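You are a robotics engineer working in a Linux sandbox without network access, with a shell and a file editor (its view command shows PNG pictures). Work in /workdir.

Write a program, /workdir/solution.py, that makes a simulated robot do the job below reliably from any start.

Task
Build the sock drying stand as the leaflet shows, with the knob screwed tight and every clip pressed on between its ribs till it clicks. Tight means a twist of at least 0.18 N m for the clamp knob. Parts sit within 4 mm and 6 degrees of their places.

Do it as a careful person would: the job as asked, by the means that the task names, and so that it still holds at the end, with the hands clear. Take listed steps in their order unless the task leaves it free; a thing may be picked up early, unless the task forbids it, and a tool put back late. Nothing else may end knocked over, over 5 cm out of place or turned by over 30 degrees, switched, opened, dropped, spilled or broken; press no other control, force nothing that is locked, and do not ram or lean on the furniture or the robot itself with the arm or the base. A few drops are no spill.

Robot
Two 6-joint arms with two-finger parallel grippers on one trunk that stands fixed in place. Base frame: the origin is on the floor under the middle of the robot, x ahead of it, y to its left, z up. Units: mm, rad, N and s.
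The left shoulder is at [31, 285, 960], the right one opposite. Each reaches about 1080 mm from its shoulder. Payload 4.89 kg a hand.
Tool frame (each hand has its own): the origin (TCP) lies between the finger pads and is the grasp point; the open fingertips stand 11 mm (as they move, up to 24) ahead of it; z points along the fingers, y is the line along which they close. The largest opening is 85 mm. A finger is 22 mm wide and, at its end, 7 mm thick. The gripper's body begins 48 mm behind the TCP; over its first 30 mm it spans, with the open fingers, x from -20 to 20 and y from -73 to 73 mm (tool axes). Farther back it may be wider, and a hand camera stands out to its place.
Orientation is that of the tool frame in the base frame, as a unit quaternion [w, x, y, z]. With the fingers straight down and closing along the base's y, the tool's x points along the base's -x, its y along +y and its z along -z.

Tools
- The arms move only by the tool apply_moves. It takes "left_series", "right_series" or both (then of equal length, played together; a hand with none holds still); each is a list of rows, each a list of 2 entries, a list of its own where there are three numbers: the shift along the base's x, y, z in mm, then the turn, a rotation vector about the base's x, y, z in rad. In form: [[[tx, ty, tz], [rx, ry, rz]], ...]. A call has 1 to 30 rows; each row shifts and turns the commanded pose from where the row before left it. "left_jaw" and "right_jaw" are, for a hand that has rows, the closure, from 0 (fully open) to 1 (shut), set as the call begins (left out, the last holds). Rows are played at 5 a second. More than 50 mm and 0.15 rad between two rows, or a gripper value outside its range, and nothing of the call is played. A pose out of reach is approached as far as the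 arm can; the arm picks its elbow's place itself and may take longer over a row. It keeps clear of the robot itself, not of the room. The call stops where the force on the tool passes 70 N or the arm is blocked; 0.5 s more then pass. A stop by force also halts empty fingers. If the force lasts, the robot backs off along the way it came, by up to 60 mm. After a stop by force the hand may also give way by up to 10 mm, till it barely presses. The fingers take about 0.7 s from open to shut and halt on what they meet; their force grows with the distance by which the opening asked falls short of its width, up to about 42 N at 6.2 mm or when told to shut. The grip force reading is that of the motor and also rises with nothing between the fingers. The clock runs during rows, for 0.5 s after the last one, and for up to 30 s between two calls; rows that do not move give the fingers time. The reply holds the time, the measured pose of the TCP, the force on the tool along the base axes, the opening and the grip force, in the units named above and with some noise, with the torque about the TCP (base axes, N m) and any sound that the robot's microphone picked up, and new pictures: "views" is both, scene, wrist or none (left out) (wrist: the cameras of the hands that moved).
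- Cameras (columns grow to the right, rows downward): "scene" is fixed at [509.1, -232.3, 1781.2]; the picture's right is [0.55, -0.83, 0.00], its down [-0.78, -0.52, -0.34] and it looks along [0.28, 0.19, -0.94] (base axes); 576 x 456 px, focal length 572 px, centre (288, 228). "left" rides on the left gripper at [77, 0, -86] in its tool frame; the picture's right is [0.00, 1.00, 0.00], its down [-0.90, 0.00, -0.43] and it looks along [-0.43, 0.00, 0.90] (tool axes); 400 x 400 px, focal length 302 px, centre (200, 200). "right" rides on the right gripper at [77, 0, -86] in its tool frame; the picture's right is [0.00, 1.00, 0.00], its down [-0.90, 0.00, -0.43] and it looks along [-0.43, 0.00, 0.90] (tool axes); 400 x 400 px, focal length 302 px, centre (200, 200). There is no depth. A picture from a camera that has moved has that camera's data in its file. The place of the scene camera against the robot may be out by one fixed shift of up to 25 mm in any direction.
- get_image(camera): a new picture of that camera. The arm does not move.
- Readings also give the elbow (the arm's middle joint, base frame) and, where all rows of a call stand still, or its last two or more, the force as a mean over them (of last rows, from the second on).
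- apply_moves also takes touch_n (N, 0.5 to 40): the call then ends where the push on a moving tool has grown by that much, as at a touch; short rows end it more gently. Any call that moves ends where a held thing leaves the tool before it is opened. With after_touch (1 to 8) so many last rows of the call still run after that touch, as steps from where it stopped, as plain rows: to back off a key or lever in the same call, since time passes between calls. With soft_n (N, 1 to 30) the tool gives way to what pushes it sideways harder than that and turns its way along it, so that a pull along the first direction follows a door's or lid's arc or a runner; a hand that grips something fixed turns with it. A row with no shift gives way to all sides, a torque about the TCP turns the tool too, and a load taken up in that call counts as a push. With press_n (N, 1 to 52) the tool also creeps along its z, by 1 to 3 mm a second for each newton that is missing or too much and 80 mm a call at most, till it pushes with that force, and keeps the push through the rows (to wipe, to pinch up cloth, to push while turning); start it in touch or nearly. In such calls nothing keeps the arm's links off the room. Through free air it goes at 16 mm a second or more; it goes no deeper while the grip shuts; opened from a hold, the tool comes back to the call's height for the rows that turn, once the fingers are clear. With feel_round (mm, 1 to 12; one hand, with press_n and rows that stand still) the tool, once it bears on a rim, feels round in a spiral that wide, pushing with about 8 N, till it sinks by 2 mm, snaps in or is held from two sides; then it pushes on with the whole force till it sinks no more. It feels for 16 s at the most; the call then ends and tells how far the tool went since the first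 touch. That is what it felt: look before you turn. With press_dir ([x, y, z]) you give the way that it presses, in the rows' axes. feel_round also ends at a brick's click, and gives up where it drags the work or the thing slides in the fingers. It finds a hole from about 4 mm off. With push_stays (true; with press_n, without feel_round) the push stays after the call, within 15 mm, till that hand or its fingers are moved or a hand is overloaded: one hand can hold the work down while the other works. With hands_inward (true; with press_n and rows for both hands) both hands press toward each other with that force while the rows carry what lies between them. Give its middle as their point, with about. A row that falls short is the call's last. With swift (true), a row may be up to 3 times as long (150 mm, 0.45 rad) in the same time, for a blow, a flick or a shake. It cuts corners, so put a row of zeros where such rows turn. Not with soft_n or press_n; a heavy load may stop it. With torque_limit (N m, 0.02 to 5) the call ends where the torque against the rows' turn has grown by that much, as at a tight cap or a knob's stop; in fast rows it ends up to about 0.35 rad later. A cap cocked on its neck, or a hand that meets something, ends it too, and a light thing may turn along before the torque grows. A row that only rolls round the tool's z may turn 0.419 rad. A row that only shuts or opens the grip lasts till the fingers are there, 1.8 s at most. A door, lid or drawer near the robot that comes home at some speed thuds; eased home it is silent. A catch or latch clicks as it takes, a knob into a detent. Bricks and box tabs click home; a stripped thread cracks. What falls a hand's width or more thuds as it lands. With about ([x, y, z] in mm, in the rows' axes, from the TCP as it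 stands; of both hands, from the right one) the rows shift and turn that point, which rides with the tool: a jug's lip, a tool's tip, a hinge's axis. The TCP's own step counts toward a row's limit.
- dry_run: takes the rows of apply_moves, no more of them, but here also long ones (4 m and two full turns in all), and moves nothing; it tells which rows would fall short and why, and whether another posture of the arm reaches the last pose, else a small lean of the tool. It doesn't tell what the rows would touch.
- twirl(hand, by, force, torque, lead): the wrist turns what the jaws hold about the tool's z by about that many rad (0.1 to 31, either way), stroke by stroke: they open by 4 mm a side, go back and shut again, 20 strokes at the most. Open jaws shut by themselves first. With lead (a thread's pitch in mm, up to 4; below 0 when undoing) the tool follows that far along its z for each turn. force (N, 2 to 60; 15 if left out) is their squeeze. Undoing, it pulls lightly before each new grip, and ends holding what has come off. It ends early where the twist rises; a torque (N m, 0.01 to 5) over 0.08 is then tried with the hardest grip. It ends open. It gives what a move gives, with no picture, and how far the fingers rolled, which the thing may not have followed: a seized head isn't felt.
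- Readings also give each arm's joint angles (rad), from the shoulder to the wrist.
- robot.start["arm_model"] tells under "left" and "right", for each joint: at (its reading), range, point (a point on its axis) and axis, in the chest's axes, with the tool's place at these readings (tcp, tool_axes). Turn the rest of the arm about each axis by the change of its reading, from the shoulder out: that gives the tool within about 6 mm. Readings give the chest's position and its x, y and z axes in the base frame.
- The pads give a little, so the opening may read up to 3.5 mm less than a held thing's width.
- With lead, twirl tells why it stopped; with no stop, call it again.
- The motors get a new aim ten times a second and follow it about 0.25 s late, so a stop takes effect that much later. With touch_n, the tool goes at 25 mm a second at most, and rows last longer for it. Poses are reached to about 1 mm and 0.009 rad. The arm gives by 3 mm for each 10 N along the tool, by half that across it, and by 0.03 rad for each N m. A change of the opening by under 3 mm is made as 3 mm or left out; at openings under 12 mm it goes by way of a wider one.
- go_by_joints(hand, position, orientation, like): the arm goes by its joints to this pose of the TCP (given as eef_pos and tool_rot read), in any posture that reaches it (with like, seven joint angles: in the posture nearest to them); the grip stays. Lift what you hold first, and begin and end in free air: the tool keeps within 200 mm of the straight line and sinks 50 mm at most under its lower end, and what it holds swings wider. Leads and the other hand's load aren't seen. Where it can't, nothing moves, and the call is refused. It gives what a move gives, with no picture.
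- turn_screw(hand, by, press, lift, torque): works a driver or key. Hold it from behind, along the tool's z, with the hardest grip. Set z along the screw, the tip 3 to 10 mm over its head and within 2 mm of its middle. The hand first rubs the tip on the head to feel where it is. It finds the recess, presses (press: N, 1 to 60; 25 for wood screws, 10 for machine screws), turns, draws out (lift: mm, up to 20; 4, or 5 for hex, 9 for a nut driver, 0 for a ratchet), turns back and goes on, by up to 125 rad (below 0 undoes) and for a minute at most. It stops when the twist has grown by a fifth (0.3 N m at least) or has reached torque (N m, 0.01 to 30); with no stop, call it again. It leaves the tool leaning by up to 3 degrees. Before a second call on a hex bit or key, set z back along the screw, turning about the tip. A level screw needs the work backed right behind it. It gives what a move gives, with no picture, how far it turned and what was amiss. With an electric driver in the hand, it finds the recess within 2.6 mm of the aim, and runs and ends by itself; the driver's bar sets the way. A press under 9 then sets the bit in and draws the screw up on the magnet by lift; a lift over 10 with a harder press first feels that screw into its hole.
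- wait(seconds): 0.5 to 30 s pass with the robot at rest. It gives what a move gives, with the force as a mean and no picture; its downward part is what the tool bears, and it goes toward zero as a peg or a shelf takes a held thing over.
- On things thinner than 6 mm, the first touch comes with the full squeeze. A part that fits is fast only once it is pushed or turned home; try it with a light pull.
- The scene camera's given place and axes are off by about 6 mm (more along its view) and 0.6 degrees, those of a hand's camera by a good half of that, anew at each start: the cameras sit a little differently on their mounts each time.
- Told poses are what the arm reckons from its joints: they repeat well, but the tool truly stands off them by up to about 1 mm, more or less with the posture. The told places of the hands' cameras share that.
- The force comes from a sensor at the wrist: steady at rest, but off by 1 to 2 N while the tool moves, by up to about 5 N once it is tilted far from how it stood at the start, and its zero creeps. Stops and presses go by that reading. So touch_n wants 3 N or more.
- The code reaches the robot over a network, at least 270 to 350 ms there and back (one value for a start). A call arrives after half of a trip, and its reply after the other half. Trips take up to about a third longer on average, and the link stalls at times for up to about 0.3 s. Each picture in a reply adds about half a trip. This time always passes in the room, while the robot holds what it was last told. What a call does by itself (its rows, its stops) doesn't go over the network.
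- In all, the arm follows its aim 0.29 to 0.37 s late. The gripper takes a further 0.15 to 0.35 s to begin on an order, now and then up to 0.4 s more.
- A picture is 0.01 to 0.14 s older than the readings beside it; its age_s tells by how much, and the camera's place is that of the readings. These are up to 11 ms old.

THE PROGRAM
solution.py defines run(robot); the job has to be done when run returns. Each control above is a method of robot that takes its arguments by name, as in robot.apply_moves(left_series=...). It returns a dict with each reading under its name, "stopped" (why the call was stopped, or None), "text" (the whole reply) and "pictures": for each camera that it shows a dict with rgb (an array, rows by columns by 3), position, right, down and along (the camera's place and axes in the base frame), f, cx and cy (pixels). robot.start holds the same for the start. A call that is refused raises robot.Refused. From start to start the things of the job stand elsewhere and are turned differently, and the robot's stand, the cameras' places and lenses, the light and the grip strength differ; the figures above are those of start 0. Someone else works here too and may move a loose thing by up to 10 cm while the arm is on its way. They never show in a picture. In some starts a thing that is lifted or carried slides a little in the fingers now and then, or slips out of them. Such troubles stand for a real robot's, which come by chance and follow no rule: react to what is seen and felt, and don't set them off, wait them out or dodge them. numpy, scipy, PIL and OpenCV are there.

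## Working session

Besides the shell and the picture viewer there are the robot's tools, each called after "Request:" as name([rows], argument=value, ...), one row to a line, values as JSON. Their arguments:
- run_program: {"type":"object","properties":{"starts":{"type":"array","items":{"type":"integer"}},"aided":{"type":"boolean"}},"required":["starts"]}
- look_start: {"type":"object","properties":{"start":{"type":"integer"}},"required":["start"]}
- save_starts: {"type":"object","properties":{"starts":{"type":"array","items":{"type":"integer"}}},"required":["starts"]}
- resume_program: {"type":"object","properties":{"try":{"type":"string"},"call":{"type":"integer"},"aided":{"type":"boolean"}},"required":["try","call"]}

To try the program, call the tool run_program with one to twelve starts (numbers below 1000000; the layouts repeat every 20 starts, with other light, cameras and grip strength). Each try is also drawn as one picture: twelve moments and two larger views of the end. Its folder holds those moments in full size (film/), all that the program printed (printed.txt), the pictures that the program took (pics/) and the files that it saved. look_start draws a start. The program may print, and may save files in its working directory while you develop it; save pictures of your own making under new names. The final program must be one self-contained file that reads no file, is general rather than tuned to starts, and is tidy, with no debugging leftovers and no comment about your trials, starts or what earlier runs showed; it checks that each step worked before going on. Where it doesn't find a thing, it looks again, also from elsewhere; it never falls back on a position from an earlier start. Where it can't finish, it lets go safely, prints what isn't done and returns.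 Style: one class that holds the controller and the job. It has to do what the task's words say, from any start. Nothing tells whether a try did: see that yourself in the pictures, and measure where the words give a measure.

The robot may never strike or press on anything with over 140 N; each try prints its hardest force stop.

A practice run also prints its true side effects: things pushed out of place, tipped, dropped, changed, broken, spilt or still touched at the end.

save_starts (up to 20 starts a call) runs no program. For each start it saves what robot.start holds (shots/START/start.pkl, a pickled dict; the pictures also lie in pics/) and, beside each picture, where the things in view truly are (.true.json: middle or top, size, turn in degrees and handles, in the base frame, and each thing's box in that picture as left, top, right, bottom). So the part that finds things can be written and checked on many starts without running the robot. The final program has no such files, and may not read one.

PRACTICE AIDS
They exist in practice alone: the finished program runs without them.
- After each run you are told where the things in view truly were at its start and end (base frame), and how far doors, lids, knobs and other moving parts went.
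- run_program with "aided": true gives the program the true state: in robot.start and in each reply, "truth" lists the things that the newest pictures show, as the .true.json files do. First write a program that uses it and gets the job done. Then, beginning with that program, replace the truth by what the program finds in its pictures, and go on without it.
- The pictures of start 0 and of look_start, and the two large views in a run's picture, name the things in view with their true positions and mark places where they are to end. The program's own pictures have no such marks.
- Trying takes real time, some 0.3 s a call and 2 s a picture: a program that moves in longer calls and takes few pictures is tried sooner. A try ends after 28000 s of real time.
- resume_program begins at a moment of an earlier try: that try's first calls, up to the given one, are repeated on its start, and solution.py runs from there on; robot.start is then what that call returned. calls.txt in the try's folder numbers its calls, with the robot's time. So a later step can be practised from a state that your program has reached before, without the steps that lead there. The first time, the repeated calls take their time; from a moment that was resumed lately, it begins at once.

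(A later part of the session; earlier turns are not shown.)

```bash
cd /workdir; wc -l src/*.py; ls runs | tail -15; cat build.sh; cat my/footer.py | head -120
```

```text
   213 src/a_geom.py
   448 src/b_vision.py
   352 src/c_plan.py
   943 src/d_job.py
  1956 total
016_start313
016_start315
016_start316
017_start320
017_start321
017_start322
017_start323
017_start324
017_start325
017_start326
017_start327
017_start329
017_start333
017_start335
017_start337
#!/bin/sh
# usage: build.sh [dev]
cd /workdir; cat src/[a-d]_*.py > tmp/clean.py
if [ "$1" = dev ]; then cat tmp/clean.py my/footer.py > solution.py; else cp tmp/clean.py solution.py; fi
python3 -m py_compile solution.py && wc -l solution.py


# ============================== development logger (not part of the final program)
import builtins, pickle, time, traceback, sys
import os
_LOG = None
TMAX = 2600
DROP = 0.0 if 'Mock' in globals() else 0.16
import random
def log(*a):
    builtins.print(*a, file=_LOG, flush=True)
def _pz(at):
    return f"{at[:3,3].round(1).tolist()} hd{np.degrees(heading_of(at)):.1f} up{at[2,:3].round(2).tolist()}"
class _Wrap:
    def __init__(s, robot):
        s.r, s.start, s.Refused, s.n, s.replies, s.t = robot, robot.start, robot.Refused, 0, [], 0
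        s.cpu = time.process_time(); s.pics = 0; s.truth = None; s.drops = 0; s.dice = random.Random(os.getcwd() + str(robot.start['left_eef_pos']))
    def __getattr__(s, name):
        def call(**k):
            cpu = time.process_time() - s.cpu
            if s.t > TMAX or os.path.exists('/workdir/STOP'): raise KeyboardInterrupt('dev stop')
            h = 'left' if 'left_series' in k else 'right'
            held = s.job.arms[h == 'right'].part
            rows = k.get(h + '_series', ())
            if (held and held.kind != 'foot' and len(rows) > 9 and not k.keys() & {'touch_n', 'press_n', 'torque_limit'}
                    and s.drops < 7 and s.dice.random() < DROP * (1.5 if held.kind not in CLIPS else 1)):
                cut = s.dice.randrange(3, len(rows) - 3); s.drops += 1
                s.r.apply_moves(**{h + '_series': rows[:cut]})
                s.r.apply_moves(**{h + '_series': rows[cut:cut + 3], h + '_jaw': max(0.0, 1 - (s.job.arms[h == 'right'].opening + 12) / 85)})
                k = {h + '_series': [[[0, 0, 0], [0, 0, 0]]], h + '_jaw': 1.0}; log('** dropped on purpose')
            r = getattr(s.r, name)(**k); s.n += 1
            opts = {a: (round(b, 2) if isinstance(b, float) else b) for a, b in k.items() if 'series' not in a and b != 'none'}
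            extra = [l for l in r['text'].split('\n') if l and not l.startswith(('left_', 'right_', 'chest', 'time_s', 'stopped'))]
            log(f"    #{s.n} t{r['time_s']:.1f} cpu{cpu:.1f} {h[0]} n{len(k.get(h+'_series',()))} {opts} p{r[h+'_eef_pos']} F{r[h+'_contact_force']} Tz{r[h+'_wrist_torque'][2]} o{r[h+'_opening']} g{r[h+'_grasp_force']} {(r['stopped'] or '')[:90]} {' | '.join(e[:160] for e in extra)}")
            s.t = r['time_s']
            keep = dict(r); keep['args'] = k; keep['n'] = s.n
            keep['pictures'] = {c: {**p, 'rgb': cv2.imencode('.png', np.asarray(p['rgb'], np.uint8))[1]} for c, p in (r.get('pictures') or {}).items()}
            if r.get('pictures'):
                s.truth = r.get('truth')
                keep['belief'] = [(t.kind, t.pose.copy(), bool(t.base)) for t in s.job.things]
                keep['mounts'] = {a.name: a.mount for a in s.job.arms}
            pickle.dump(keep, s.file); s.file.flush()
            s.cpu = time.process_time()
            return r
        return call
    def versus(s, thing):
        T = s.truth
        T = T['things'] if isinstance(T, dict) else T
        name = dict(hub='hub', arm='stand arm').get(thing.kind, thing.kind)
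        mid = middle_of(thing) if thing.kind != 'arm' else placed(thing.pose, (62, 0, -1.5))
        c = [t for t in T or [] if name in t['name']]
        if not c: return ''
        t = min(c, key=lambda t: norm(mid - t['centre']))
        return f"err{(mid - t['centre']).round(1).tolist()} yaw{np.degrees(np.arctan2(thing.pose[1,0], thing.pose[0,0])):.0f}/{t['yaw']} tilt{np.degrees(np.arccos(np.clip(thing.pose[2,2],-1,1))):.0f}/{t['tilt']}"
def _fmt(x):
    if isinstance(x, Record):
        if hasattr(x, 'kind'): return f"{x.kind}@{x.pose[:3,3].round().tolist()}"
        if hasattr(x, 'share'): return f"fit(n{x.count} s{x.share:.2f} w{x.weakest:.2f})"
        if hasattr(x, 'mirror'): return x.name
        if hasattr(x, 'hook'): return f"{_fmt(x.part)} {x.arm.name} dir{(x.part.pose@x.hook.pose)[:3,2].round(2).tolist()} shift{x.shift.round().tolist()} n{len(x.hook.points)}"
        if hasattr(x, 'meeting'):
            tool = x.part.pose @ x.grasp.pose
            return (f"plan({_fmt(x.part)} up{x.part.pose[2,:3].round(1).tolist()} {x.arm.name} w{x.grasp.width} dir{tool[:3,2].round(2).tolist()} cost{x.cost:.1f}"
                    + (f" HANDOVER@{x.meeting[:3,3].round().tolist()}" if x.meeting is not None else '')
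                    + (f" seat@{x.seat.pose[:3,3].round().tolist()})" if x.seat else f" SETDOWN@{_pz(x.spot)})"))
        return '.'
    if isinstance(x, np.ndarray): return _pz(x) if x.shape == (4, 4) else str(x.round().tolist())
    return str(x)[:40]
def _trace(name, before=True):
    inner = getattr(StandBuilder, name)
    def outer(self, *a, **k):
        if before: log(f"{name} {' '.join(_fmt(x) for x in a if not isinstance(x,(list,tuple)))}")
        r = inner(self, *a, **k)
        if not before:
            th = [x.part if hasattr(x, 'mirror') else x for x in a if isinstance(x, Record) and (hasattr(x, 'kind') or getattr(x, 'part', None))]
            log(f"  {name} {' '.join(_fmt(x) for x in th)} -> {_fmt(r)} {self.robot.versus(th[0]) if th else ''}")
        return r
    setattr(StandBuilder, name, outer)
for _n in 'survey search carry_out hand_over set_down seat_part slide_foot tighten inspect put_away let_go take rake'.split():
    _trace(_n)
for _n in 'second_look refit see_held fit_seated restore push_home click_on stroke found_seated'.split():
    _trace(_n, False)
_fit = fit
def run(robot, folder='.'):
    global _LOG, print
    _LOG = open(folder + '/log.txt', 'w')
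    w = _Wrap(robot); w.file = open(folder + '/replies.pkl', 'wb')
    pickle.dump({k: v for k, v in robot.start.items() if k != 'pictures'}, w.file)
    said = []
    def print(*a):
        if sys.exc_info()[0] not in (None, RuntimeError): log(traceback.format_exc()); a = (*a, 'BUG', traceback.format_exc()[-250:])
        log('!!', *a); said.append(f"{w.t:.0f}s " + ' '.join(map(str, a)))
    w.job = job = StandBuilder(w)
    try:
        job.build()
    except BaseException:
        log(traceback.format_exc()); said.append('CRASH ' + traceback.format_exc()[-300:])
    log('END', w.t, 'site', job.site is not None and _pz(job.site))
    for t in job.things: log('  ', t.kind, _pz(t.pose), bool(t.base))
    builtins.print(f"{len(said)-1} setbacks; {w.drops} drops;", said[-1], 'calls', w.n, 'cpu', round(time.process_time()))
    return job, said
```

```bash
cd /workdir; cat src/a_geom.py
```

```text
"""Builds the sock drying stand of the leaflet.

Foot, pole, hub, four arms, knob, blue clips on the inner slots, yellow clips on the outer ones.
Every thing is a model of convex solids that is fitted to the hand cameras' pictures.  A planner
chooses hands and grasps, with a set-down or a handover where one grasp will not do.
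Lengths are in mm, angles in rad, and poses are 4 x 4 matrices in the base frame.
"""
import functools
import itertools
from types import SimpleNamespace as Record

import cv2
import numpy as np
from scipy.sparse.csgraph import dijkstra
from scipy.spatial import ConvexHull
from scipy.spatial.distance import cdist
from scipy.spatial.transform import Rotation

cv2.setNumThreads(1)

# ---------------------------------------------------------------------------- geometry

X, Y, Z = np.eye(3)
QUARTER = np.pi / 2
DEGREE = np.pi / 180
TABLE = 740.0
HANDS = ("left", "right")
norm, inverse = np.linalg.norm, np.linalg.inv


def turn(vector):
    return cv2.Rodrigues(np.array(vector, float))[0]


def turn_between(start, end):
    """The rotation vector, in base axes, that turns one pose into another."""
    return Rotation.from_matrix(end[:3, :3] @ start[:3, :3].T).as_rotvec()


def pose(place=(0, 0, 0), rotation=(0, 0, 0)):
    """A pose from a place and a rotation vector or matrix."""
    result = np.eye(4)
    result[:3, :3] = rotation if np.ndim(rotation) == 2 else turn(rotation)
    result[:3, 3] = place
    return result


def shifted(start, shift):
    return pose(start[:3, 3] + shift, start[:3, :3])


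def placed(at, points):
    return np.asarray(points, float) @ at[:3, :3].T + at[:3, 3]


def unit(vector):
    return vector / norm(vector, axis=-1, keepdims=True)


def heading_of(at):
    return np.arctan2(at[1, 0] - at[0, 1], at[0, 0] + at[1, 1])


def apart(a, b):
    """The level distance between points."""
    return norm((np.asarray(a) - b)[..., :2], axis=-1)


def repeats(at, poses):
    """How many of these poses are much the same as this one."""
    return sum(norm((at - other)[:3, 3]) < 15 and norm(turn_between(at, other)) < 0.2 for other in poses)


def tool_axes(pointing, closing):
    return np.column_stack([np.cross(closing, pointing), closing, pointing])


def box(xs, ys, zs):
    return np.array(list(itertools.product(xs, ys, zs)), float)


def square(half, zs):
    return box((-half, half), (-half, half), zs)


def drum(radius, zs, sides):
    angles = np.arange(sides) * 2 * np.pi / sides
    return np.array([(radius * np.cos(a), radius * np.sin(a), z) for z in zs for a in angles])


def slab(half, outline):
    """A solid of an outline in (y, z) that reaches equally far to both sides along x."""
    return np.array([(x, y, z) for x in (-half, half) for y, z in outline], float)


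def rectangle(x, y, half_x, half_y, z):
    return np.array([(x + a * half_x, y + b * half_y, z)
                     for a, b in ((1, 1), (-1, 1), (-1, -1), (1, -1))], float)


def make_shape(solids, rims=()):
    """A union of convex solids (colour, corners), with the rims (colour, loop, facing) of holes.

    Each edge keeps the two planes that meet in it and a point on its near side.  A rim's
    second plane faces no camera, so that it counts as an outline whenever its face is seen.
    """
    planes, edges = [], []
    for colour, corners in solids:
        faces = ConvexHull(corners).equations
        faces = faces[np.unique(faces.round(3) + 0.0, axis=0, return_index=True)[1]]
        planes.append(faces)
        touches = np.abs(corners @ faces[:, :3].T + faces[:, 3]) < 1e-2
        for i, j in zip(*np.nonzero(np.triu(touches.astype(int) @ touches.T > 1, 1))):
            first, second = faces[touches[i] & touches[j]][:2]
            edges.append((corners[i], corners[j], first, second, corners.mean(0), colour, False))
    for colour, loop, facing in rims:
        for a, b in zip(loop, np.roll(loop, -1, 0)):
            edges.append((a, b, np.append(facing, -facing @ a), (0, 0, 0, -1),
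                          a + b - loop.mean(0), colour, True))
    most = max(map(len, planes))
    corners = np.vstack([points for _, points in solids])
    middle = (corners.min(0) + corners.max(0)) / 2
    names = ("a", "b", "first", "second", "near", "colour", "rim")
    return Record(
        colours=np.array([colour for colour, _ in solids]), corners=corners,
        splits=np.cumsum([len(points) for _, points in solids])[:-1],
        planes=np.array([np.pad(faces, ((0, most - len(faces)), (0, 0)), "edge") for faces in planes]),
        edges=Record(**dict(zip(names, map(np.array, zip(*edges))))),
        middle=middle, half=corners.max(0) - middle, radius=norm(corners - middle, axis=1).max())


def distance_to(thing, points):
    """A lower bound of each point's distance from a thing, negative within it."""
    shape, local = thing.shape, placed(inverse(thing.pose), points)
    by_faces = (shape.planes[..., :3] @ local.T + shape.planes[..., 3:]).max(1).min(0)
    by_box = norm(np.maximum(np.abs(local - shape.middle) - shape.half, 0), axis=1)
    return np.where(by_box > 0, np.maximum(by_faces, by_box), by_faces)


def middle_of(thing):
    return placed(thing.pose, thing.shape.middle)


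# ---------------------------------------------------------------------------- the things

BATTEN_TOP = 24.0
DISC_TOP = 12.0


def clip_shape(colour):
    leg = ([(6.5, 34), (10.5, 34), (10.5, 48), (6.5, 48)],
           [(8.5, 0), (13.4, 0), (15.8, 23), (15.8, 29.76), (10.5, 34), (6.5, 34), (6.5, 30)],
           [(18.3, 0), (23, 0), (23, 24), (15.8, 29.76), (15.8, 23)])
    return make_shape([(colour, box((-8, 8), (-10.5, 10.5), (48, 53)))]
                      + [(colour, slab(8, [(side * y, z) for y, z in outline]))
                         for outline in leg for side in (1, -1)])


SHAPES = dict(
    foot=make_shape([("grey", np.vstack([drum(85, (0, 8.6), 64), drum(81, (DISC_TOP,), 64)])),
                     ("grey", square(16, (DISC_TOP, 44)))],
                    [("grey", rectangle(0, 0, 8.5, 8.5, 44), Z)]),
    pole=make_shape([("mirror", square(8, (0, 201))), ("steel", drum(4, (201, 231), 8)),
                     ("white", box((-8.1, -7.9), (-8, 8), (0, 201))),
                     ("teal", square(13, (32, 38))), ("teal", square(13, (172, 178)))]),
    hub=make_shape([("teal", square(29, (0, 24)))],
                   [("teal", rectangle(*hole, z), facing) for z, facing in ((24, Z), (0, -Z))
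                    for hole in ((0, 0, 8.5, 8.5), (20, 0, 4.5, 5.5), (-20, 0, 4.5, 5.5),
                                 (0, 20, 5.5, 4.5), (0, -20, 5.5, 4.5))]),
    arm=make_shape([("white", box((-6, 130), (-6, 6), (0, 14))),
                    ("white", np.vstack([box((-4, 4), (-5, 5), (0, -16)), box((-2.5, 2.5), (-3.5, 3.5), (-20,))]))]
                   + [("white", box((x - 1, x + 1), (-6, 6), (14, 17))) for x in (41.7, 62.2, 98, 118.3)]),
    knob=make_shape([("teal", drum(24.2, (0, 4), 24)), ("teal", drum(16.3, (4, 22), 24))]
                    + [("teal", box((-18, 18), (-1.8, 1.8), (4, 22)) @ turn(k * QUARTER / 2 * Z)) for k in range(4)],
                    [("teal", drum(4.25, (z,), 8), facing) for z, facing in ((22, Z), (0, -Z))]),
    blue=clip_shape("blue"),
    yellow=clip_shape("yellow"),
    batten=make_shape([("tan", box((-35, 35), (-90, 90), (0, BATTEN_TOP)))]),
    leaflet=make_shape([("white", np.vstack([box((0, 200), (-210, 210), (0,)), box((100,), (-210, 210), (266,))]))]),
    wall=make_shape([("white", box((-300, 1500), (0, 200), (TABLE, 1800)))]))


def make_thing(kind, at):
    """A thing; once it is built into the stand, base is the part that bears it."""
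    return Record(kind=kind, shape=SHAPES[kind], pose=at, base=None, clicked=False)


def without(things, *unwanted):
    return [thing for thing in things if not any(thing is other for other in unwanted)]


def lying(kind, rotation):
    """The pose of a part that is so turned and lies on the table, its middle over the origin."""
    shape, at = SHAPES[kind], pose(rotation=rotation)
    x, y, _ = placed(at, shape.middle)
    return shifted(at, (-x, -y, TABLE - placed(at, shape.corners)[:, 2].min()))


def fingertip(opening):
    """How far the fingertips stand ahead of the TCP."""
    return np.sqrt(57.1 ** 2 - (opening / 2 - 4.9) ** 2) - 32.5


@functools.lru_cache(maxsize=None)
def gripper_shape(opening):
    """The fingers as they hide things from the hand's own camera."""
    inner, tip = opening / 2, fingertip(opening)
    outlines = ((11, [(inner, tip), (inner + 7.5, tip), (inner + 7.5, tip - 37.5), (inner, tip - 37.5)]),
                (9, [(inner + 7, tip - 2), (inner + 16, tip - 12), (inner + 18, tip - 37), (inner + 7, tip - 37)]),
                (15, [(inner + 1, tip - 36), (inner + 18, tip - 28), (inner + 33, tip - 50), (inner + 1, tip - 52)]),
                (21, [(inner + 1, tip - 42), (inner + 33, tip - 46), (74, -78), (60, -100), (5, -100), (5, -85)]))
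    return make_shape([("dark", slab(half, [(side * y, z) for y, z in outline]))
                       for half, outline in outlines for side in (1, -1)])
```

```bash
cd /workdir; cat src/b_vision.py
```

```text
# ---------------------------------------------------------------------------- vision

# How far a fit may shift (mm) and turn (rad) a thing from where it is thought to be.
ON_TABLE = (15, 15, 0.05, 1e-3, 1e-3, 0.3)
SEEN_BEFORE = (2.5, 2.5, 0.05, 1e-3, 1e-3, 0.04)
AS_GRASPED = (1.0, 0.3, 0.5, 0.003, 0.01, 0.003)
SLID = (2, 0.3, 2, 0.003, 0.02, 0.003)
SWUNG = (5, 0.3, 5, 0.003, 0.15, 0.003)
SQUARED = (15, 15, 0.05, 1e-3, 1e-3, 2e-3)
OFFERED = (2, 2, 0.7, 0.005, 0.005, 0.02)

TABLE_MIDDLE = make_shape([("brown", box((x, x + 80), (y, y + 140), (TABLE - 1, TABLE)))
                           for x in range(660, 1050, 80) for y in range(-420, 550, 140)])
PADS = make_shape([("dark", np.array([(x, side * y, z) for y in (42.5, 44.5) for x, z in
                                      ((11, -27), (11, 7.5), (8.5, 10), (-8.5, 10), (-11, 7.5), (-11, -27))]))
                   for side in (1, -1)])


def rest(kind, rotation, headings, period=2 * np.pi, usual=True, lift=0.0):
    """One way for a thing to lie on a level top, at evenly spread headings."""
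    return Record(usual=usual, poses=[pose(lift * Z, Z * period * k / headings) @ lying(kind, rotation)
                                      for k in range(headings)])


def clip_rests(kind):
    return [rest(kind, 0 * X, 12, np.pi), rest(kind, QUARTER * Y, 24),
            rest(kind, np.pi * X, 12, np.pi, usual=False), rest(kind, QUARTER * X, 24, usual=False),
            rest(kind, 113 * DEGREE * X, 24, usual=False)]


RESTS = dict(
    foot=[rest("foot", 0 * X, 6, QUARTER)],
    batten=[rest("batten", 0 * X, 24, np.pi)],
    hub=[rest("hub", 0 * X, 9, QUARTER), rest("hub", QUARTER * X, 12, np.pi, usual=False)],
    pole=[rest("pole", QUARTER * Y, 72)],
    knob=[rest("knob", 0 * X, 3, QUARTER / 2), rest("knob", np.pi * X, 1, usual=False),
          rest("knob", -109 * DEGREE * X, 18, usual=False)],
    arm=[rest("arm", QUARTER * X, 48), rest("arm", -QUARTER * X, 48), rest("arm", 8.9 * DEGREE * Y, 48),
         rest("arm", np.pi * X, 48, usual=False)],
    blue=clip_rests("blue"), yellow=clip_rests("yellow"))
ACROSS_BATTEN = rest("arm", 0 * X, 48, lift=-20)
LEAST_AREA = dict(foot=6000, batten=2000, hub=900, pole=1100, knob=450, arm=550, blue=300, yellow=300)
SUPPORTS = dict(batten=BATTEN_TOP, foot=DISC_TOP)


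def ramp(values, low, high):
    return np.clip((values - low) / (high - low), 0, 1)


def colour_maps(rgb, on_table):
    """How far each pixel is of each colour (0 to 1), with the table's brown as the reference."""
    log = np.log(cv2.GaussianBlur(rgb, (0, 0), 0.6) + 4)
    red, blue, light = log[..., 0] - log[..., 1], log[..., 2] - log[..., 1], log.mean(2)
    glare = ramp(log.max(2), 5.2, 5.4)      # there the colours fade, and the cast with them
    pale_cool, pale_bluish = glare * ramp(-red, 0.04, 0.1), ramp(blue, 0.04, 0.075)
    pale_yellow = glare * ramp(-blue - 3 * np.maximum(red, 0), 0.03, 0.09)
    table = np.array([0.2, -0.26, 5.0])
    brown = (red > 0.03) & (blue < -0.05) & (blue > -0.6) & (light > 4.2)
    brown &= on_table | ((brown & on_table).sum() < 2000)
    for _ in range(2):
        if brown.sum() > 2000:
            table = np.array([np.median(values[brown]) for values in (red, blue, light)])
        brown &= (red > table[0] - 0.08) & (blue < table[1] + 0.09)
    gain = 0.46 / np.clip(table[0] - table[1] + 0.12, 0.28, 0.46)    # in a strong light all colours are paler
    red, blue, light = gain * (red - table[0]) + 0.2, gain * (blue - table[1]) - 0.26, light - table[2]
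    warmth, yellowness = (red - blue) / 0.46, -1.3 * red - blue
    lit = ramp(light, -1.5, -1.1)
    cool = np.maximum(ramp(-red, 0.1, 0.22) * lit, pale_cool)
    bluish = (1 - glare) * ramp((blue + 0.26) / np.maximum(0.2 - red, 0.05), 0.45, 0.58) + glare * pale_bluish
    neutral = ramp(warmth, 0.7, 0.45) * (1 - cool) * (1 - pale_yellow)
    lighter = light + 0.3 * warmth
    return dict(
        blue=np.maximum(ramp(blue - red, 0.1, 0.28) * lit, pale_cool) * bluish, teal=cool * (1 - bluish),
        yellow=np.maximum(ramp(yellowness, 0.24, 0.4) * ramp(-blue, 0.3, 0.45) * lit, pale_yellow),
        white=neutral * (0.6 * ramp(lighter, -0.3, -0.1) + 0.4 * ramp(lighter, 0.1, 0.25)), steel=neutral,
        grey=neutral * ramp(warmth, 0.55, 0.3) * ramp(light, 0.45, 0.25),
        tan=ramp(yellowness + 0.4 * np.maximum(light, 0), 0.08, 0.16) * ramp(warmth, 0.5, 0.7) * ramp(light, -0.4, -0.2),
        dark=ramp(light, -0.3, -0.7))


def make_view(picture, tool, opening, mount):
    """A hand camera's picture; mount is what that camera's told place lacks, in tool axes."""
    rgb = np.asarray(picture["rgb"], np.float32)
    view = Record(
        rgb=rgb, size=rgb.shape[:2], focal=picture["f"],
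        eye=np.array(picture["position"], float) + tool[:3, :3] @ mount,
        axes=np.array([picture[name] for name in ("right", "down", "along")], float),
        centre=np.array([picture["cx"], picture["cy"]]) - 0.5,
        gripper=Record(shape=gripper_shape(round(opening)), pose=tool))
    view.maps = colour_maps(rgb, silhouette(view, TABLE_MIDDLE, np.eye(4)) > 0)
    return view


def project(view, points):
    local = (points - view.eye) @ view.axes.T
    return view.centre + view.focal * local[..., :2] / np.maximum(local[..., 2:], 5)


def in_view(view, point):
    return np.abs(project(view, point) - view.centre).max() < 0.5 * view.size[0]


def rays(view, pixels):
    return unit((pixels - view.centre) / view.focal @ view.axes[:2] + view.axes[2])


def at_height(view, pixels, z):
    """Where the rays of these pixels come down to a height."""
    along = rays(view, pixels)
    return view.eye + along * (z - view.eye[2]) / np.minimum(along[..., 2:], -0.05)


def sample(image, pixels):
    """An image's values between its pixels, at an array of rows of places."""
    pixels = pixels.astype(np.float32)
    return cv2.remap(image, pixels[..., 0], pixels[..., 1], cv2.INTER_LINEAR, borderMode=cv2.BORDER_REPLICATE)


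def silhouette(view, shape, at, colour=None):
    """The mask of a shape in a view, or of its solids of one colour."""
    mask = np.zeros(view.size, np.uint8)
    pixels = np.round(np.clip(project(view, placed(at, shape.corners)), -3000, 3000) * 16).astype(np.int32)
    for corners, own_colour in zip(np.split(pixels, shape.splits), shape.colours):
        if colour in (None, own_colour):
            cv2.fillConvexPoly(mask, cv2.convexHull(corners), 1, shift=4)
    return mask


def first_hits(view, pixels, things):
    """The distance, the colour and the thing's index of what the ray of each pixel meets first."""
    along = rays(view, pixels)
    depth, colour, owner = np.full(len(along), np.inf), np.full(len(along), "", "U8"), np.full(len(along), -1)
    for index, thing in enumerate(things):
        way = middle_of(thing) - view.eye
        near = np.nonzero(way @ way - np.maximum(along @ way, 0) ** 2 < thing.shape.radius ** 2)[0]
        if len(near):
            planes = thing.shape.planes
            slope = planes[..., :3] @ (along[near] @ thing.pose[:3, :3]).T + 1e-9
            reach = -(planes @ np.append(placed(inverse(thing.pose), view.eye), 1))[..., None] / slope
            enter = np.where(slope < 0, reach, 0).max(1)
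            enter[enter >= np.where(slope > 0, reach, np.inf).min(1)] = np.inf
            nearer = enter.min(0) < depth[near]
            hit = near[nearer]
            depth[hit], owner[hit] = enter.min(0)[nearer], index
            colour[hit] = thing.shape.colours[enter.argmin(0)[nearer]]
    return depth, colour, owner


def outline(view, thing, others):
    """Points along those edges of a thing that should show, with their outward normals in the view."""
    edges = thing.shape.edges
    eye = np.append(placed(inverse(thing.pose), view.eye), 1)
    a, b, near = project(view, placed(thing.pose, [edges.a, edges.b, edges.near]))
    shows = ((edges.first @ eye > 0) != (edges.second @ eye > 0)) & ~np.isin(edges.colour, ("mirror", "steel"))
    if thing.shape is SHAPES["pole"] and thing.pose[2, 0] > -0.9:
        shows &= edges.colour != "white"    # the polished pole looks white only where it faces up
    counts = np.where(shows, np.clip((norm(b - a, axis=1) - 1) // 2.5, 0, 70), 0).astype(int)
    edge = np.repeat(np.arange(len(counts)), counts)
    share = (np.arange(len(edge)) - (np.cumsum(counts) - counts)[edge] + 1) / (counts[edge] + 1)
    points = placed(thing.pose, edges.a[edge] + share[:, None] * (edges.b - edges.a)[edge])
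    pixels, normals = project(view, points), unit((b - a)[edge][:, ::-1] * (1, -1))
    normals *= np.sign(((pixels - near[edge]) * normals).sum(1))[:, None]
    colours, rim = edges.colour[edge], edges.rim[edge]
    depth, colour, owner = (values.reshape(2, -1) for values in first_hits(
        view, np.vstack([pixels - normals, pixels + 2 * normals]), [thing, *others]))
    keep = ((owner[0] == 0) & (colour[0] == colours) & (rim | (colour[1] != colours))
            & (depth[1] > norm(points - view.eye, axis=1) - 4)
            & (np.minimum(pixels, np.array(view.size[::-1]) - 1 - pixels).min(1) > 3))
    return points[keep], pixels[keep], normals[keep], colours[keep], rim[keep]


def outlines(view, things, others):
    """The outlines of several things, which may hide one another, as one."""
    parts = [outline(view, thing, without(things, thing) + others) for thing in things]
    return Record(**dict(zip(("points", "pixels", "normals", "colours", "rim"), map(np.concatenate, zip(*parts)))))


def edge_offsets(view, line, reach):
    """How far out along each normal the picture's edge lies (px), and how clear it is (0 to 1)."""
    steps = np.arange(-reach - 2, reach + 2.1, 0.5)
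    spots = line.pixels[:, None] + steps[:, None] * line.normals[:, None]
    aside = 0.6 * (line.normals[:, ::-1] * (1, -1))[:, None]
    rgb = (sample(view.rgb, spots + aside) + sample(view.rgb, spots - aside)) / 2
    within = np.zeros(spots.shape[:2])
    for colour in set(line.colours):
        within[line.colours == colour] = sample(view.maps[colour], spots[line.colours == colour])
    if line.rim.any():
        light = rgb[line.rim].mean(2)
        within[line.rim] *= ramp(light / (np.percentile(light * within[line.rim], 75) + 1), 0.55, 0.85)
    slope = norm(rgb[:, 5:-3] - rgb[:, 3:-5], axis=2)
    leaves = np.clip(within[:, :-8] - within[:, 8:], 0, 1)
    steps = steps[4:-4]
    merit = np.sqrt(slope) * (0.1 + leaves) * (1 - 0.4 * (steps / reach) ** 2)
    merit[:, 1:-1] *= (slope[:, 1:-1] >= slope[:, :-2]) & (slope[:, 1:-1] >= slope[:, 2:])
    best, row = merit[:, 1:-1].argmax(1) + 1, np.arange(len(merit))
    before, peak, after = (slope[row, best + k] for k in (-1, 0, 1))
    offsets = steps[best] + 0.25 * (after - before) / np.maximum(2 * peak - before - after, 1e-3)
    return offsets, ramp(peak, 3, 12) * (0.15 + 0.85 * leaves[row, best]) * (merit[row, best] > 0)


def fit(view, things, others, spread, frame=None, reaches=(7, 4, 2.5, 2), start=np.eye(4)):
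    """Moves things as one body onto the picture's edges, as far as spread allows in frame's axes.

    Gives that motion, the number of edge points, the share of them that found their edge,
    and the least such share among those that face one way.
    """
    frame = pose(middle_of(things[0])) if frame is None else frame
    stiffness = np.diag(1 / np.array([*spread, 0.4]) ** 2)
    change, motion = np.append(start[:3, 3], [*turn_between(np.eye(4), start), 0]), frame @ start @ inverse(frame)
    for reach in reaches:
        line = outlines(view, [Record(shape=thing.shape, pose=motion @ thing.pose) for thing in things], others)
        if len(line.points) < 8:
            return Record(motion=np.eye(4), count=0, share=0.0, weakest=0.0)
        offsets, clarity = edge_offsets(view, line, reach)
        wanted, points = (line.pixels * line.normals).sum(1) + offsets, placed(inverse(motion), line.points)
        for scale in reach * np.array([1, 0.5, 0.3, 0.3]):
            world = placed(motion, points)
            pixels = project(view, world)
            misses = wanted - (pixels * line.normals).sum(1) - change[6]
            lean = ((pixels - view.centre) * line.normals).sum(1, keepdims=True)
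            pull = ((view.focal * line.normals @ view.axes[:2] - lean * view.axes[2])
                    / ((world - view.eye) @ view.axes[2])[:, None])
            slopes = np.column_stack([pull @ frame[:3, :3], np.cross(world - frame[:3, 3], pull) @ frame[:3, :3],
                                      np.ones(len(pull))])
            weighted = slopes.T * (0.7 * clarity / (1 + (misses / scale) ** 2))
            change += np.linalg.solve(weighted @ slopes + stiffness, weighted @ misses - stiffness @ change)
            motion = frame @ pose(change[:3], change[3:6]) @ inverse(frame)
    found, weights = ramp(clarity, 0.1, 0.4) * ramp(np.abs(misses), 1.6, 0.8), 1 + 2 * line.rim
    facing = (line.normals @ drum(1, (0,), 36)[:18, :2].T) ** 8
    return Record(motion=motion, count=len(found), share=np.average(found, weights=weights),
                  weakest=((found @ facing + 1) / (facing.sum(0) + 1)).min())


def best_fit(view, things, others, spread, frame, starts, reaches=(12, 7, 4, 2.5, 2)):
    """The best of the fits from where the things are thought to be and from further starts."""
    best = fit(view, things, others, spread, frame, reaches)
    for start in starts:
        if best.share > 0.8 and best.weakest > 0.6:
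            break
        result = fit(view, things, others, spread, frame, reaches, start)
        if result.share + result.weakest > best.share + best.weakest + 0.1 and result.count > best.count / 2:
            best = result
    return best


def mount_error(view):
    """What a camera's told place lacks (tool axes), from where it sees its open fingers' pads."""
    tool = view.gripper.pose
    result = best_fit(view, [Record(shape=PADS, pose=tool)], [], (6, 6, 6, 1e-3, 1e-3, 1e-3), tool,
                      map(pose, box((-4, 4), (-3, 3), (-6, 6))), (14, 8, 4, 2, 2))
    return -(inverse(tool) @ result.motion @ tool)[:3, 3], result.share


def evidence(view, kind, others):
    """For each colour of a kind: 1 where a pixel has it, -1 where not, 0 where other things may be."""
    hidden = silhouette(view, view.gripper.shape, view.gripper.pose)
    for other in others:
        if other.kind not in (*SUPPORTS, "wall"):
            hidden |= silhouette(view, other.shape, other.pose)
    hidden = cv2.dilate(hidden, np.ones((5, 5), np.uint8))
    doubt = np.max([view.maps[colour] for colour in ("blue", "yellow", "teal", "white", "steel", "dark")], 0)
    if kind == "batten":
        hidden |= cv2.dilate((view.maps["white"] > 0.5).astype(np.uint8), np.ones((5, 5), np.uint8))
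    return {colour: (1 - hidden) * (view.maps[colour] - (1 - view.maps[colour]) * (1 - 0.7 * doubt))
            for colour in set(SHAPES[kind].colours) - {"mirror"}}


def support_under(point, others, margin=0.0):
    """The batten or the foot, if one of them lies under a point."""
    for other in others:
        if other.kind in SUPPORTS and distance_to(other, [(*point[:2], TABLE + 0.01)])[0] < margin:
            return other
    return None


def guesses(view, kind, maps, pixel, others, again=True):
    """For each way of resting, the poses near a pixel whose silhouettes cover the most evidence."""
    shape, spot = SHAPES[kind], at_height(view, pixel, TABLE + 12)
    rests = [(None, way) for way in RESTS[kind]]
    support = support_under(spot, others, 0.7 * shape.radius) if kind not in SUPPORTS else None
    if support:
        rests += [(support, way) for way in RESTS[kind] + [ACROSS_BATTEN] * (kind == "arm" and support.kind == "batten")]
    axes = tool_axes(unit(spot - view.eye), unit(np.cross(spot - view.eye, view.axes[0]))).T
    per_mm, half = min(0.7, 50 / shape.radius), 1.1 * shape.radius
    small, large = (Record(eye=view.eye, axes=axes, focal=per_mm * norm(spot - view.eye),
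                           size=(2 * reach + 1,) * 2, centre=np.full(2, reach))
                    for reach in (int(half * per_mm), int(1.8 * half * per_mm)))
    grid = project(view, view.eye + 100 * rays(large, np.indices(large.size)[::-1].transpose(1, 2, 0)))
    seen = np.minimum(grid, np.array(view.size[::-1]) - 1 - grid).min(2) >= 0
    windows = {colour: sample(cv2.GaussianBlur(values, (3, 3), 0), grid) * seen for colour, values in maps.items()}
    kept = []
    for support, way in rests:
        scored = []
        for at in way.poses:
            middle = placed(at, shape.middle) + (SUPPORTS[support.kind] * Z if support else 0)
            at = shifted(at, at_height(view, pixel, middle[2]) - placed(at, shape.middle))
            scores = sum(cv2.matchTemplate(window, silhouette(small, shape, at, colour).astype(np.float32),
                                           cv2.TM_CCORR) for colour, window in windows.items())
            _, score, _, corner = cv2.minMaxLoc(scores)
            place = at_height(large, corner + small.centre, middle[2])
            if kind in SUPPORTS or support_under(place, others) is support:
                scored.append((score, way.usual, shifted(at, place - placed(at, shape.middle))))
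        chosen = []
        for option in sorted(scored, key=lambda option: -option[0]):
            differs = all(norm(turn_between(option[2], other[2])) > 0.6 for other in chosen)
            if len(way.poses) < 7 or differs and len(chosen) < 2:
                chosen.append(option)
        kept += chosen
    best, _, at = max(kept, key=lambda option: option[0], default=(0, True, pose(spot - shape.middle)))
    if again and apart(placed(at, shape.middle), spot) > 25:    # the silhouettes hold only near the pixel
        return guesses(view, kind, maps, project(view, placed(at, shape.middle)), others, False)
    return [(usual, at) for score, usual, at in kept if score > 0.55 * best]


def settled(view, thing, others):
    """The pose in which a long part, seen in a level one, comes to rest on what lies under it."""
    at, slopes = thing.pose, np.linspace(-0.4, 0.4, 161)
    pixel = project(view, middle_of(thing))
    along = unit(at[:3, thing.shape.half.argmax()] * (1, 1, 0))
    ground = [other for other in others if other.kind in COUNTS and not other.base]
    for _ in range(3):
        middle, points = placed(at, thing.shape.middle), placed(at, part_points(thing.kind))
        overhead = Record(eye=middle + 1e6 * Z, axes=np.array([X, -Y, -Z]), focal=1e6, centre=0)
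        heights = np.maximum(overhead.eye[2] - first_hits(overhead, project(overhead, points), ground)[0], TABLE)
        lifts = (heights - points[:, 2] - np.outer(slopes, (points - middle) @ along)).max(1)
        at = (pose(at_height(view, pixel, middle[2] + lifts.min()), slopes[lifts.argmin()] * np.cross(along, Z))
              @ pose(-middle) @ at)
    return at


def coverage(view, maps, thing, others):
    """The evidence that a thing's silhouette covers, all that it could, and what it explains, in square mm.

    Also gives the share of its surroundings that has its colours too.
    """
    mask = silhouette(view, thing.shape, thing.pose)
    scale = norm(at_height(view, project(view, middle_of(thing)), TABLE + 12) - view.eye) / view.focal
    pixels = np.argwhere(mask)[:, ::-1]
    stride = 1 + len(pixels) // 3000
    pixels = pixels[::stride]
    _, colours, owner = first_hits(view, pixels, [thing, *others])
    values = np.concatenate([maps[colour][tuple(pixels[(colours == colour) & (owner == 0)].T[::-1])] for colour in maps])
    gaps, alike = cv2.distanceTransform(1 - mask, cv2.DIST_L2, 3) * scale, np.max(list(maps.values()), 0).clip(0)
    areas = np.array([stride * values.sum(), stride * np.abs(values).sum(), alike[gaps <= 2].sum()]) * scale ** 2
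    around = alike[(gaps > 3) & (gaps < 12)]
    return *areas, around.sum() / max(len(around), 1)


def judge(views, all_maps, kind, others, at):
    """Fits a guess to the first view and weighs it against the evidence and the edges of them all."""
    thing, areas, edges = make_thing(kind, at), [], np.zeros(2)
    for view, maps in zip(views, all_maps):
        if view is views[0]:
            result = fit(view, [thing], [view.gripper, *others], ON_TABLE)
            thing.pose = at = result.motion @ at
        else:
            result = fit(view, [thing], [view.gripper, *others], SEEN_BEFORE, reaches=(5, 2.5, 2))
            at = result.motion @ thing.pose
        areas.append(coverage(view, maps, make_thing(kind, at), others))
        edges += result.count * np.array([result.share, 1])
    thing.covered, seen, thing.explained, _ = np.sum(areas, 0)
    thing.share = edges[0] / max(edges[1], 1)
    thing.fair = (thing.covered > (0.7 if kind in SUPPORTS else 0.35) * seen and areas[0][1] > LEAST_AREA[kind]
                  and thing.share > (0.7 if kind == "arm" and areas[0][3] > 0.35 else 0.5))
    return thing


def seeds(view, maps, kind):
    """The middles of the patches where a kind may lie, each with its promise and its mask."""
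    mask = (np.max([maps[colour] for colour in maps if colour != "steel"], 0) > 0.3).astype(np.uint8)
    if kind == "pole":    # its colours blend where they meet
        mask = cv2.morphologyEx(mask, cv2.MORPH_CLOSE, np.ones((5, 5), np.uint8))
    unseen = np.pad(np.abs(list(maps.values())).max(0)[2:-2, 2:-2] < 1e-6, 2, constant_values=True)
    unseen = cv2.dilate(unseen.astype(np.uint8), np.ones((5, 5), np.uint8))
    count, labels, stats, middles = cv2.connectedComponentsWithStats(mask)
    cut = np.bincount(labels[unseen > 0], minlength=count)
    for label in range(1, count):
        spot = at_height(view, middles[label], TABLE + 12)
        area = stats[label, cv2.CC_STAT_AREA] * (norm(spot - view.eye) / view.focal) ** 2
        if area > LEAST_AREA[kind] and 540 < spot[0] < 1230 and abs(spot[1]) < 720:
            patch = labels == label
            if kind != "pole" or (maps["teal"][patch] > 0.3).sum() > 15:
                promise = min(area / LEAST_AREA[kind], 3) - cut[label] / 10 - norm(middles[label] - view.centre) / 200
                yield promise, middles[label], patch


def find(views, kind, others, count, near=None, doubted=()):
    """Finds up to so many things of a kind, besides the others, that lie at rest in the views.

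    A thing that is sought near a point may have fallen there; the doubted poses count for less.
    """
    found, rejected = [], [np.zeros(view.size, bool) for view in views]
    for _ in range(count + 5):
        if len(found) == count:
            break
        all_maps = [evidence(view, kind, others + found) for view in views]
        options = []
        for index, view in enumerate(views):
            for promise, pixel, patch in seeds(view, all_maps[index], kind):
                way = 0 if near is None else norm(at_height(view, pixel, near[2]) - near)
                if rejected[index][patch].mean() < 0.5:
                    options.append((promise - way / 5, index, pixel, patch))
        if not options:
            break
        _, index, pixel, patch = max(options, key=lambda option: option[0])
        spot = at_height(views[index], pixel, TABLE + 12)
        order = [index] + [k for k, view in enumerate(views) if k != index and in_view(view, spot)]
        weigh = functools.partial(judge, [views[k] for k in order], [all_maps[k] for k in order], kind, others + found)
        judged = [(weigh(at), usual) for usual, at in guesses(views[index], kind, all_maps[index], pixel, others + found)]
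        for level, usual in list(judged) if near is not None and kind in ("pole", "arm") else ():
            at = settled(views[index], level, others)
            if np.abs(at - level.pose).max() > 2:    # what has been dropped may lean on something
                judged.append((weigh(at), usual))
        fair = [(thing, (1 if usual else 0.8 if near is None else 0.97) * 0.85 ** repeats(thing.pose, doubted))
                for thing, usual in judged if thing.fair]
        if fair:
            most = max(thing.explained for thing, _ in fair)
            weight = 3.5 if kind == "arm" else 0    # only the small peg tells an arm's ends apart
            scores = [(thing.covered - weight * (most - thing.explained)) * thing.share ** 2 * odds
                      for thing, odds in fair]
            found.append(fair[np.argmax(scores)][0])
        else:
            rejected[index] |= patch
    return found


def find_leaflet(views):
    """The leaflet, from the longest straight white edge that faces the robot; views look away from it."""
    points = []
    for view in views:
        free = cv2.dilate(silhouette(view, view.gripper.shape, view.gripper.pose), np.ones((9, 9), np.uint8)) == 0
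        pale = view.maps["steel"] > 0.5
        rows, columns = np.nonzero(pale[1:] & ~pale[:-1] & free[1:])
        points.append(at_height(view, np.column_stack([columns, rows + 1.0]), TABLE)[:, :2])
    points = np.unique(np.round(np.vstack(points) / 3) * 3, axis=0)
    points = points[(points[:, 0] > 800) & (points[:, 0] < 1200) & (np.abs(points[:, 1]) < 650)]
    best, most = None, 50
    for heading in np.arange(-45, 46) * DEGREE:
        depth, side = (points @ turn(heading * Z)[:2, :2]).T
        cells = np.histogram2d(depth, side, (np.arange(300, 1500, 3), np.arange(-1400, 1400, 4)))[0]
        cells = cv2.dilate((cells > 0).astype(np.float32), np.ones((3, 1), np.uint8))
        votes = cv2.GaussianBlur(cv2.boxFilter(cells, -1, (105, 1), normalize=False), (9, 3), 0)
        _, score, _, (column, row) = cv2.minMaxLoc(votes)
        if score > most:
            best, most = pose(rotation=heading * Z) @ pose((301.5 + 3 * row, 4 * column - 1398, TABLE)), score
    return None if best is None else make_thing("leaflet", best)
```

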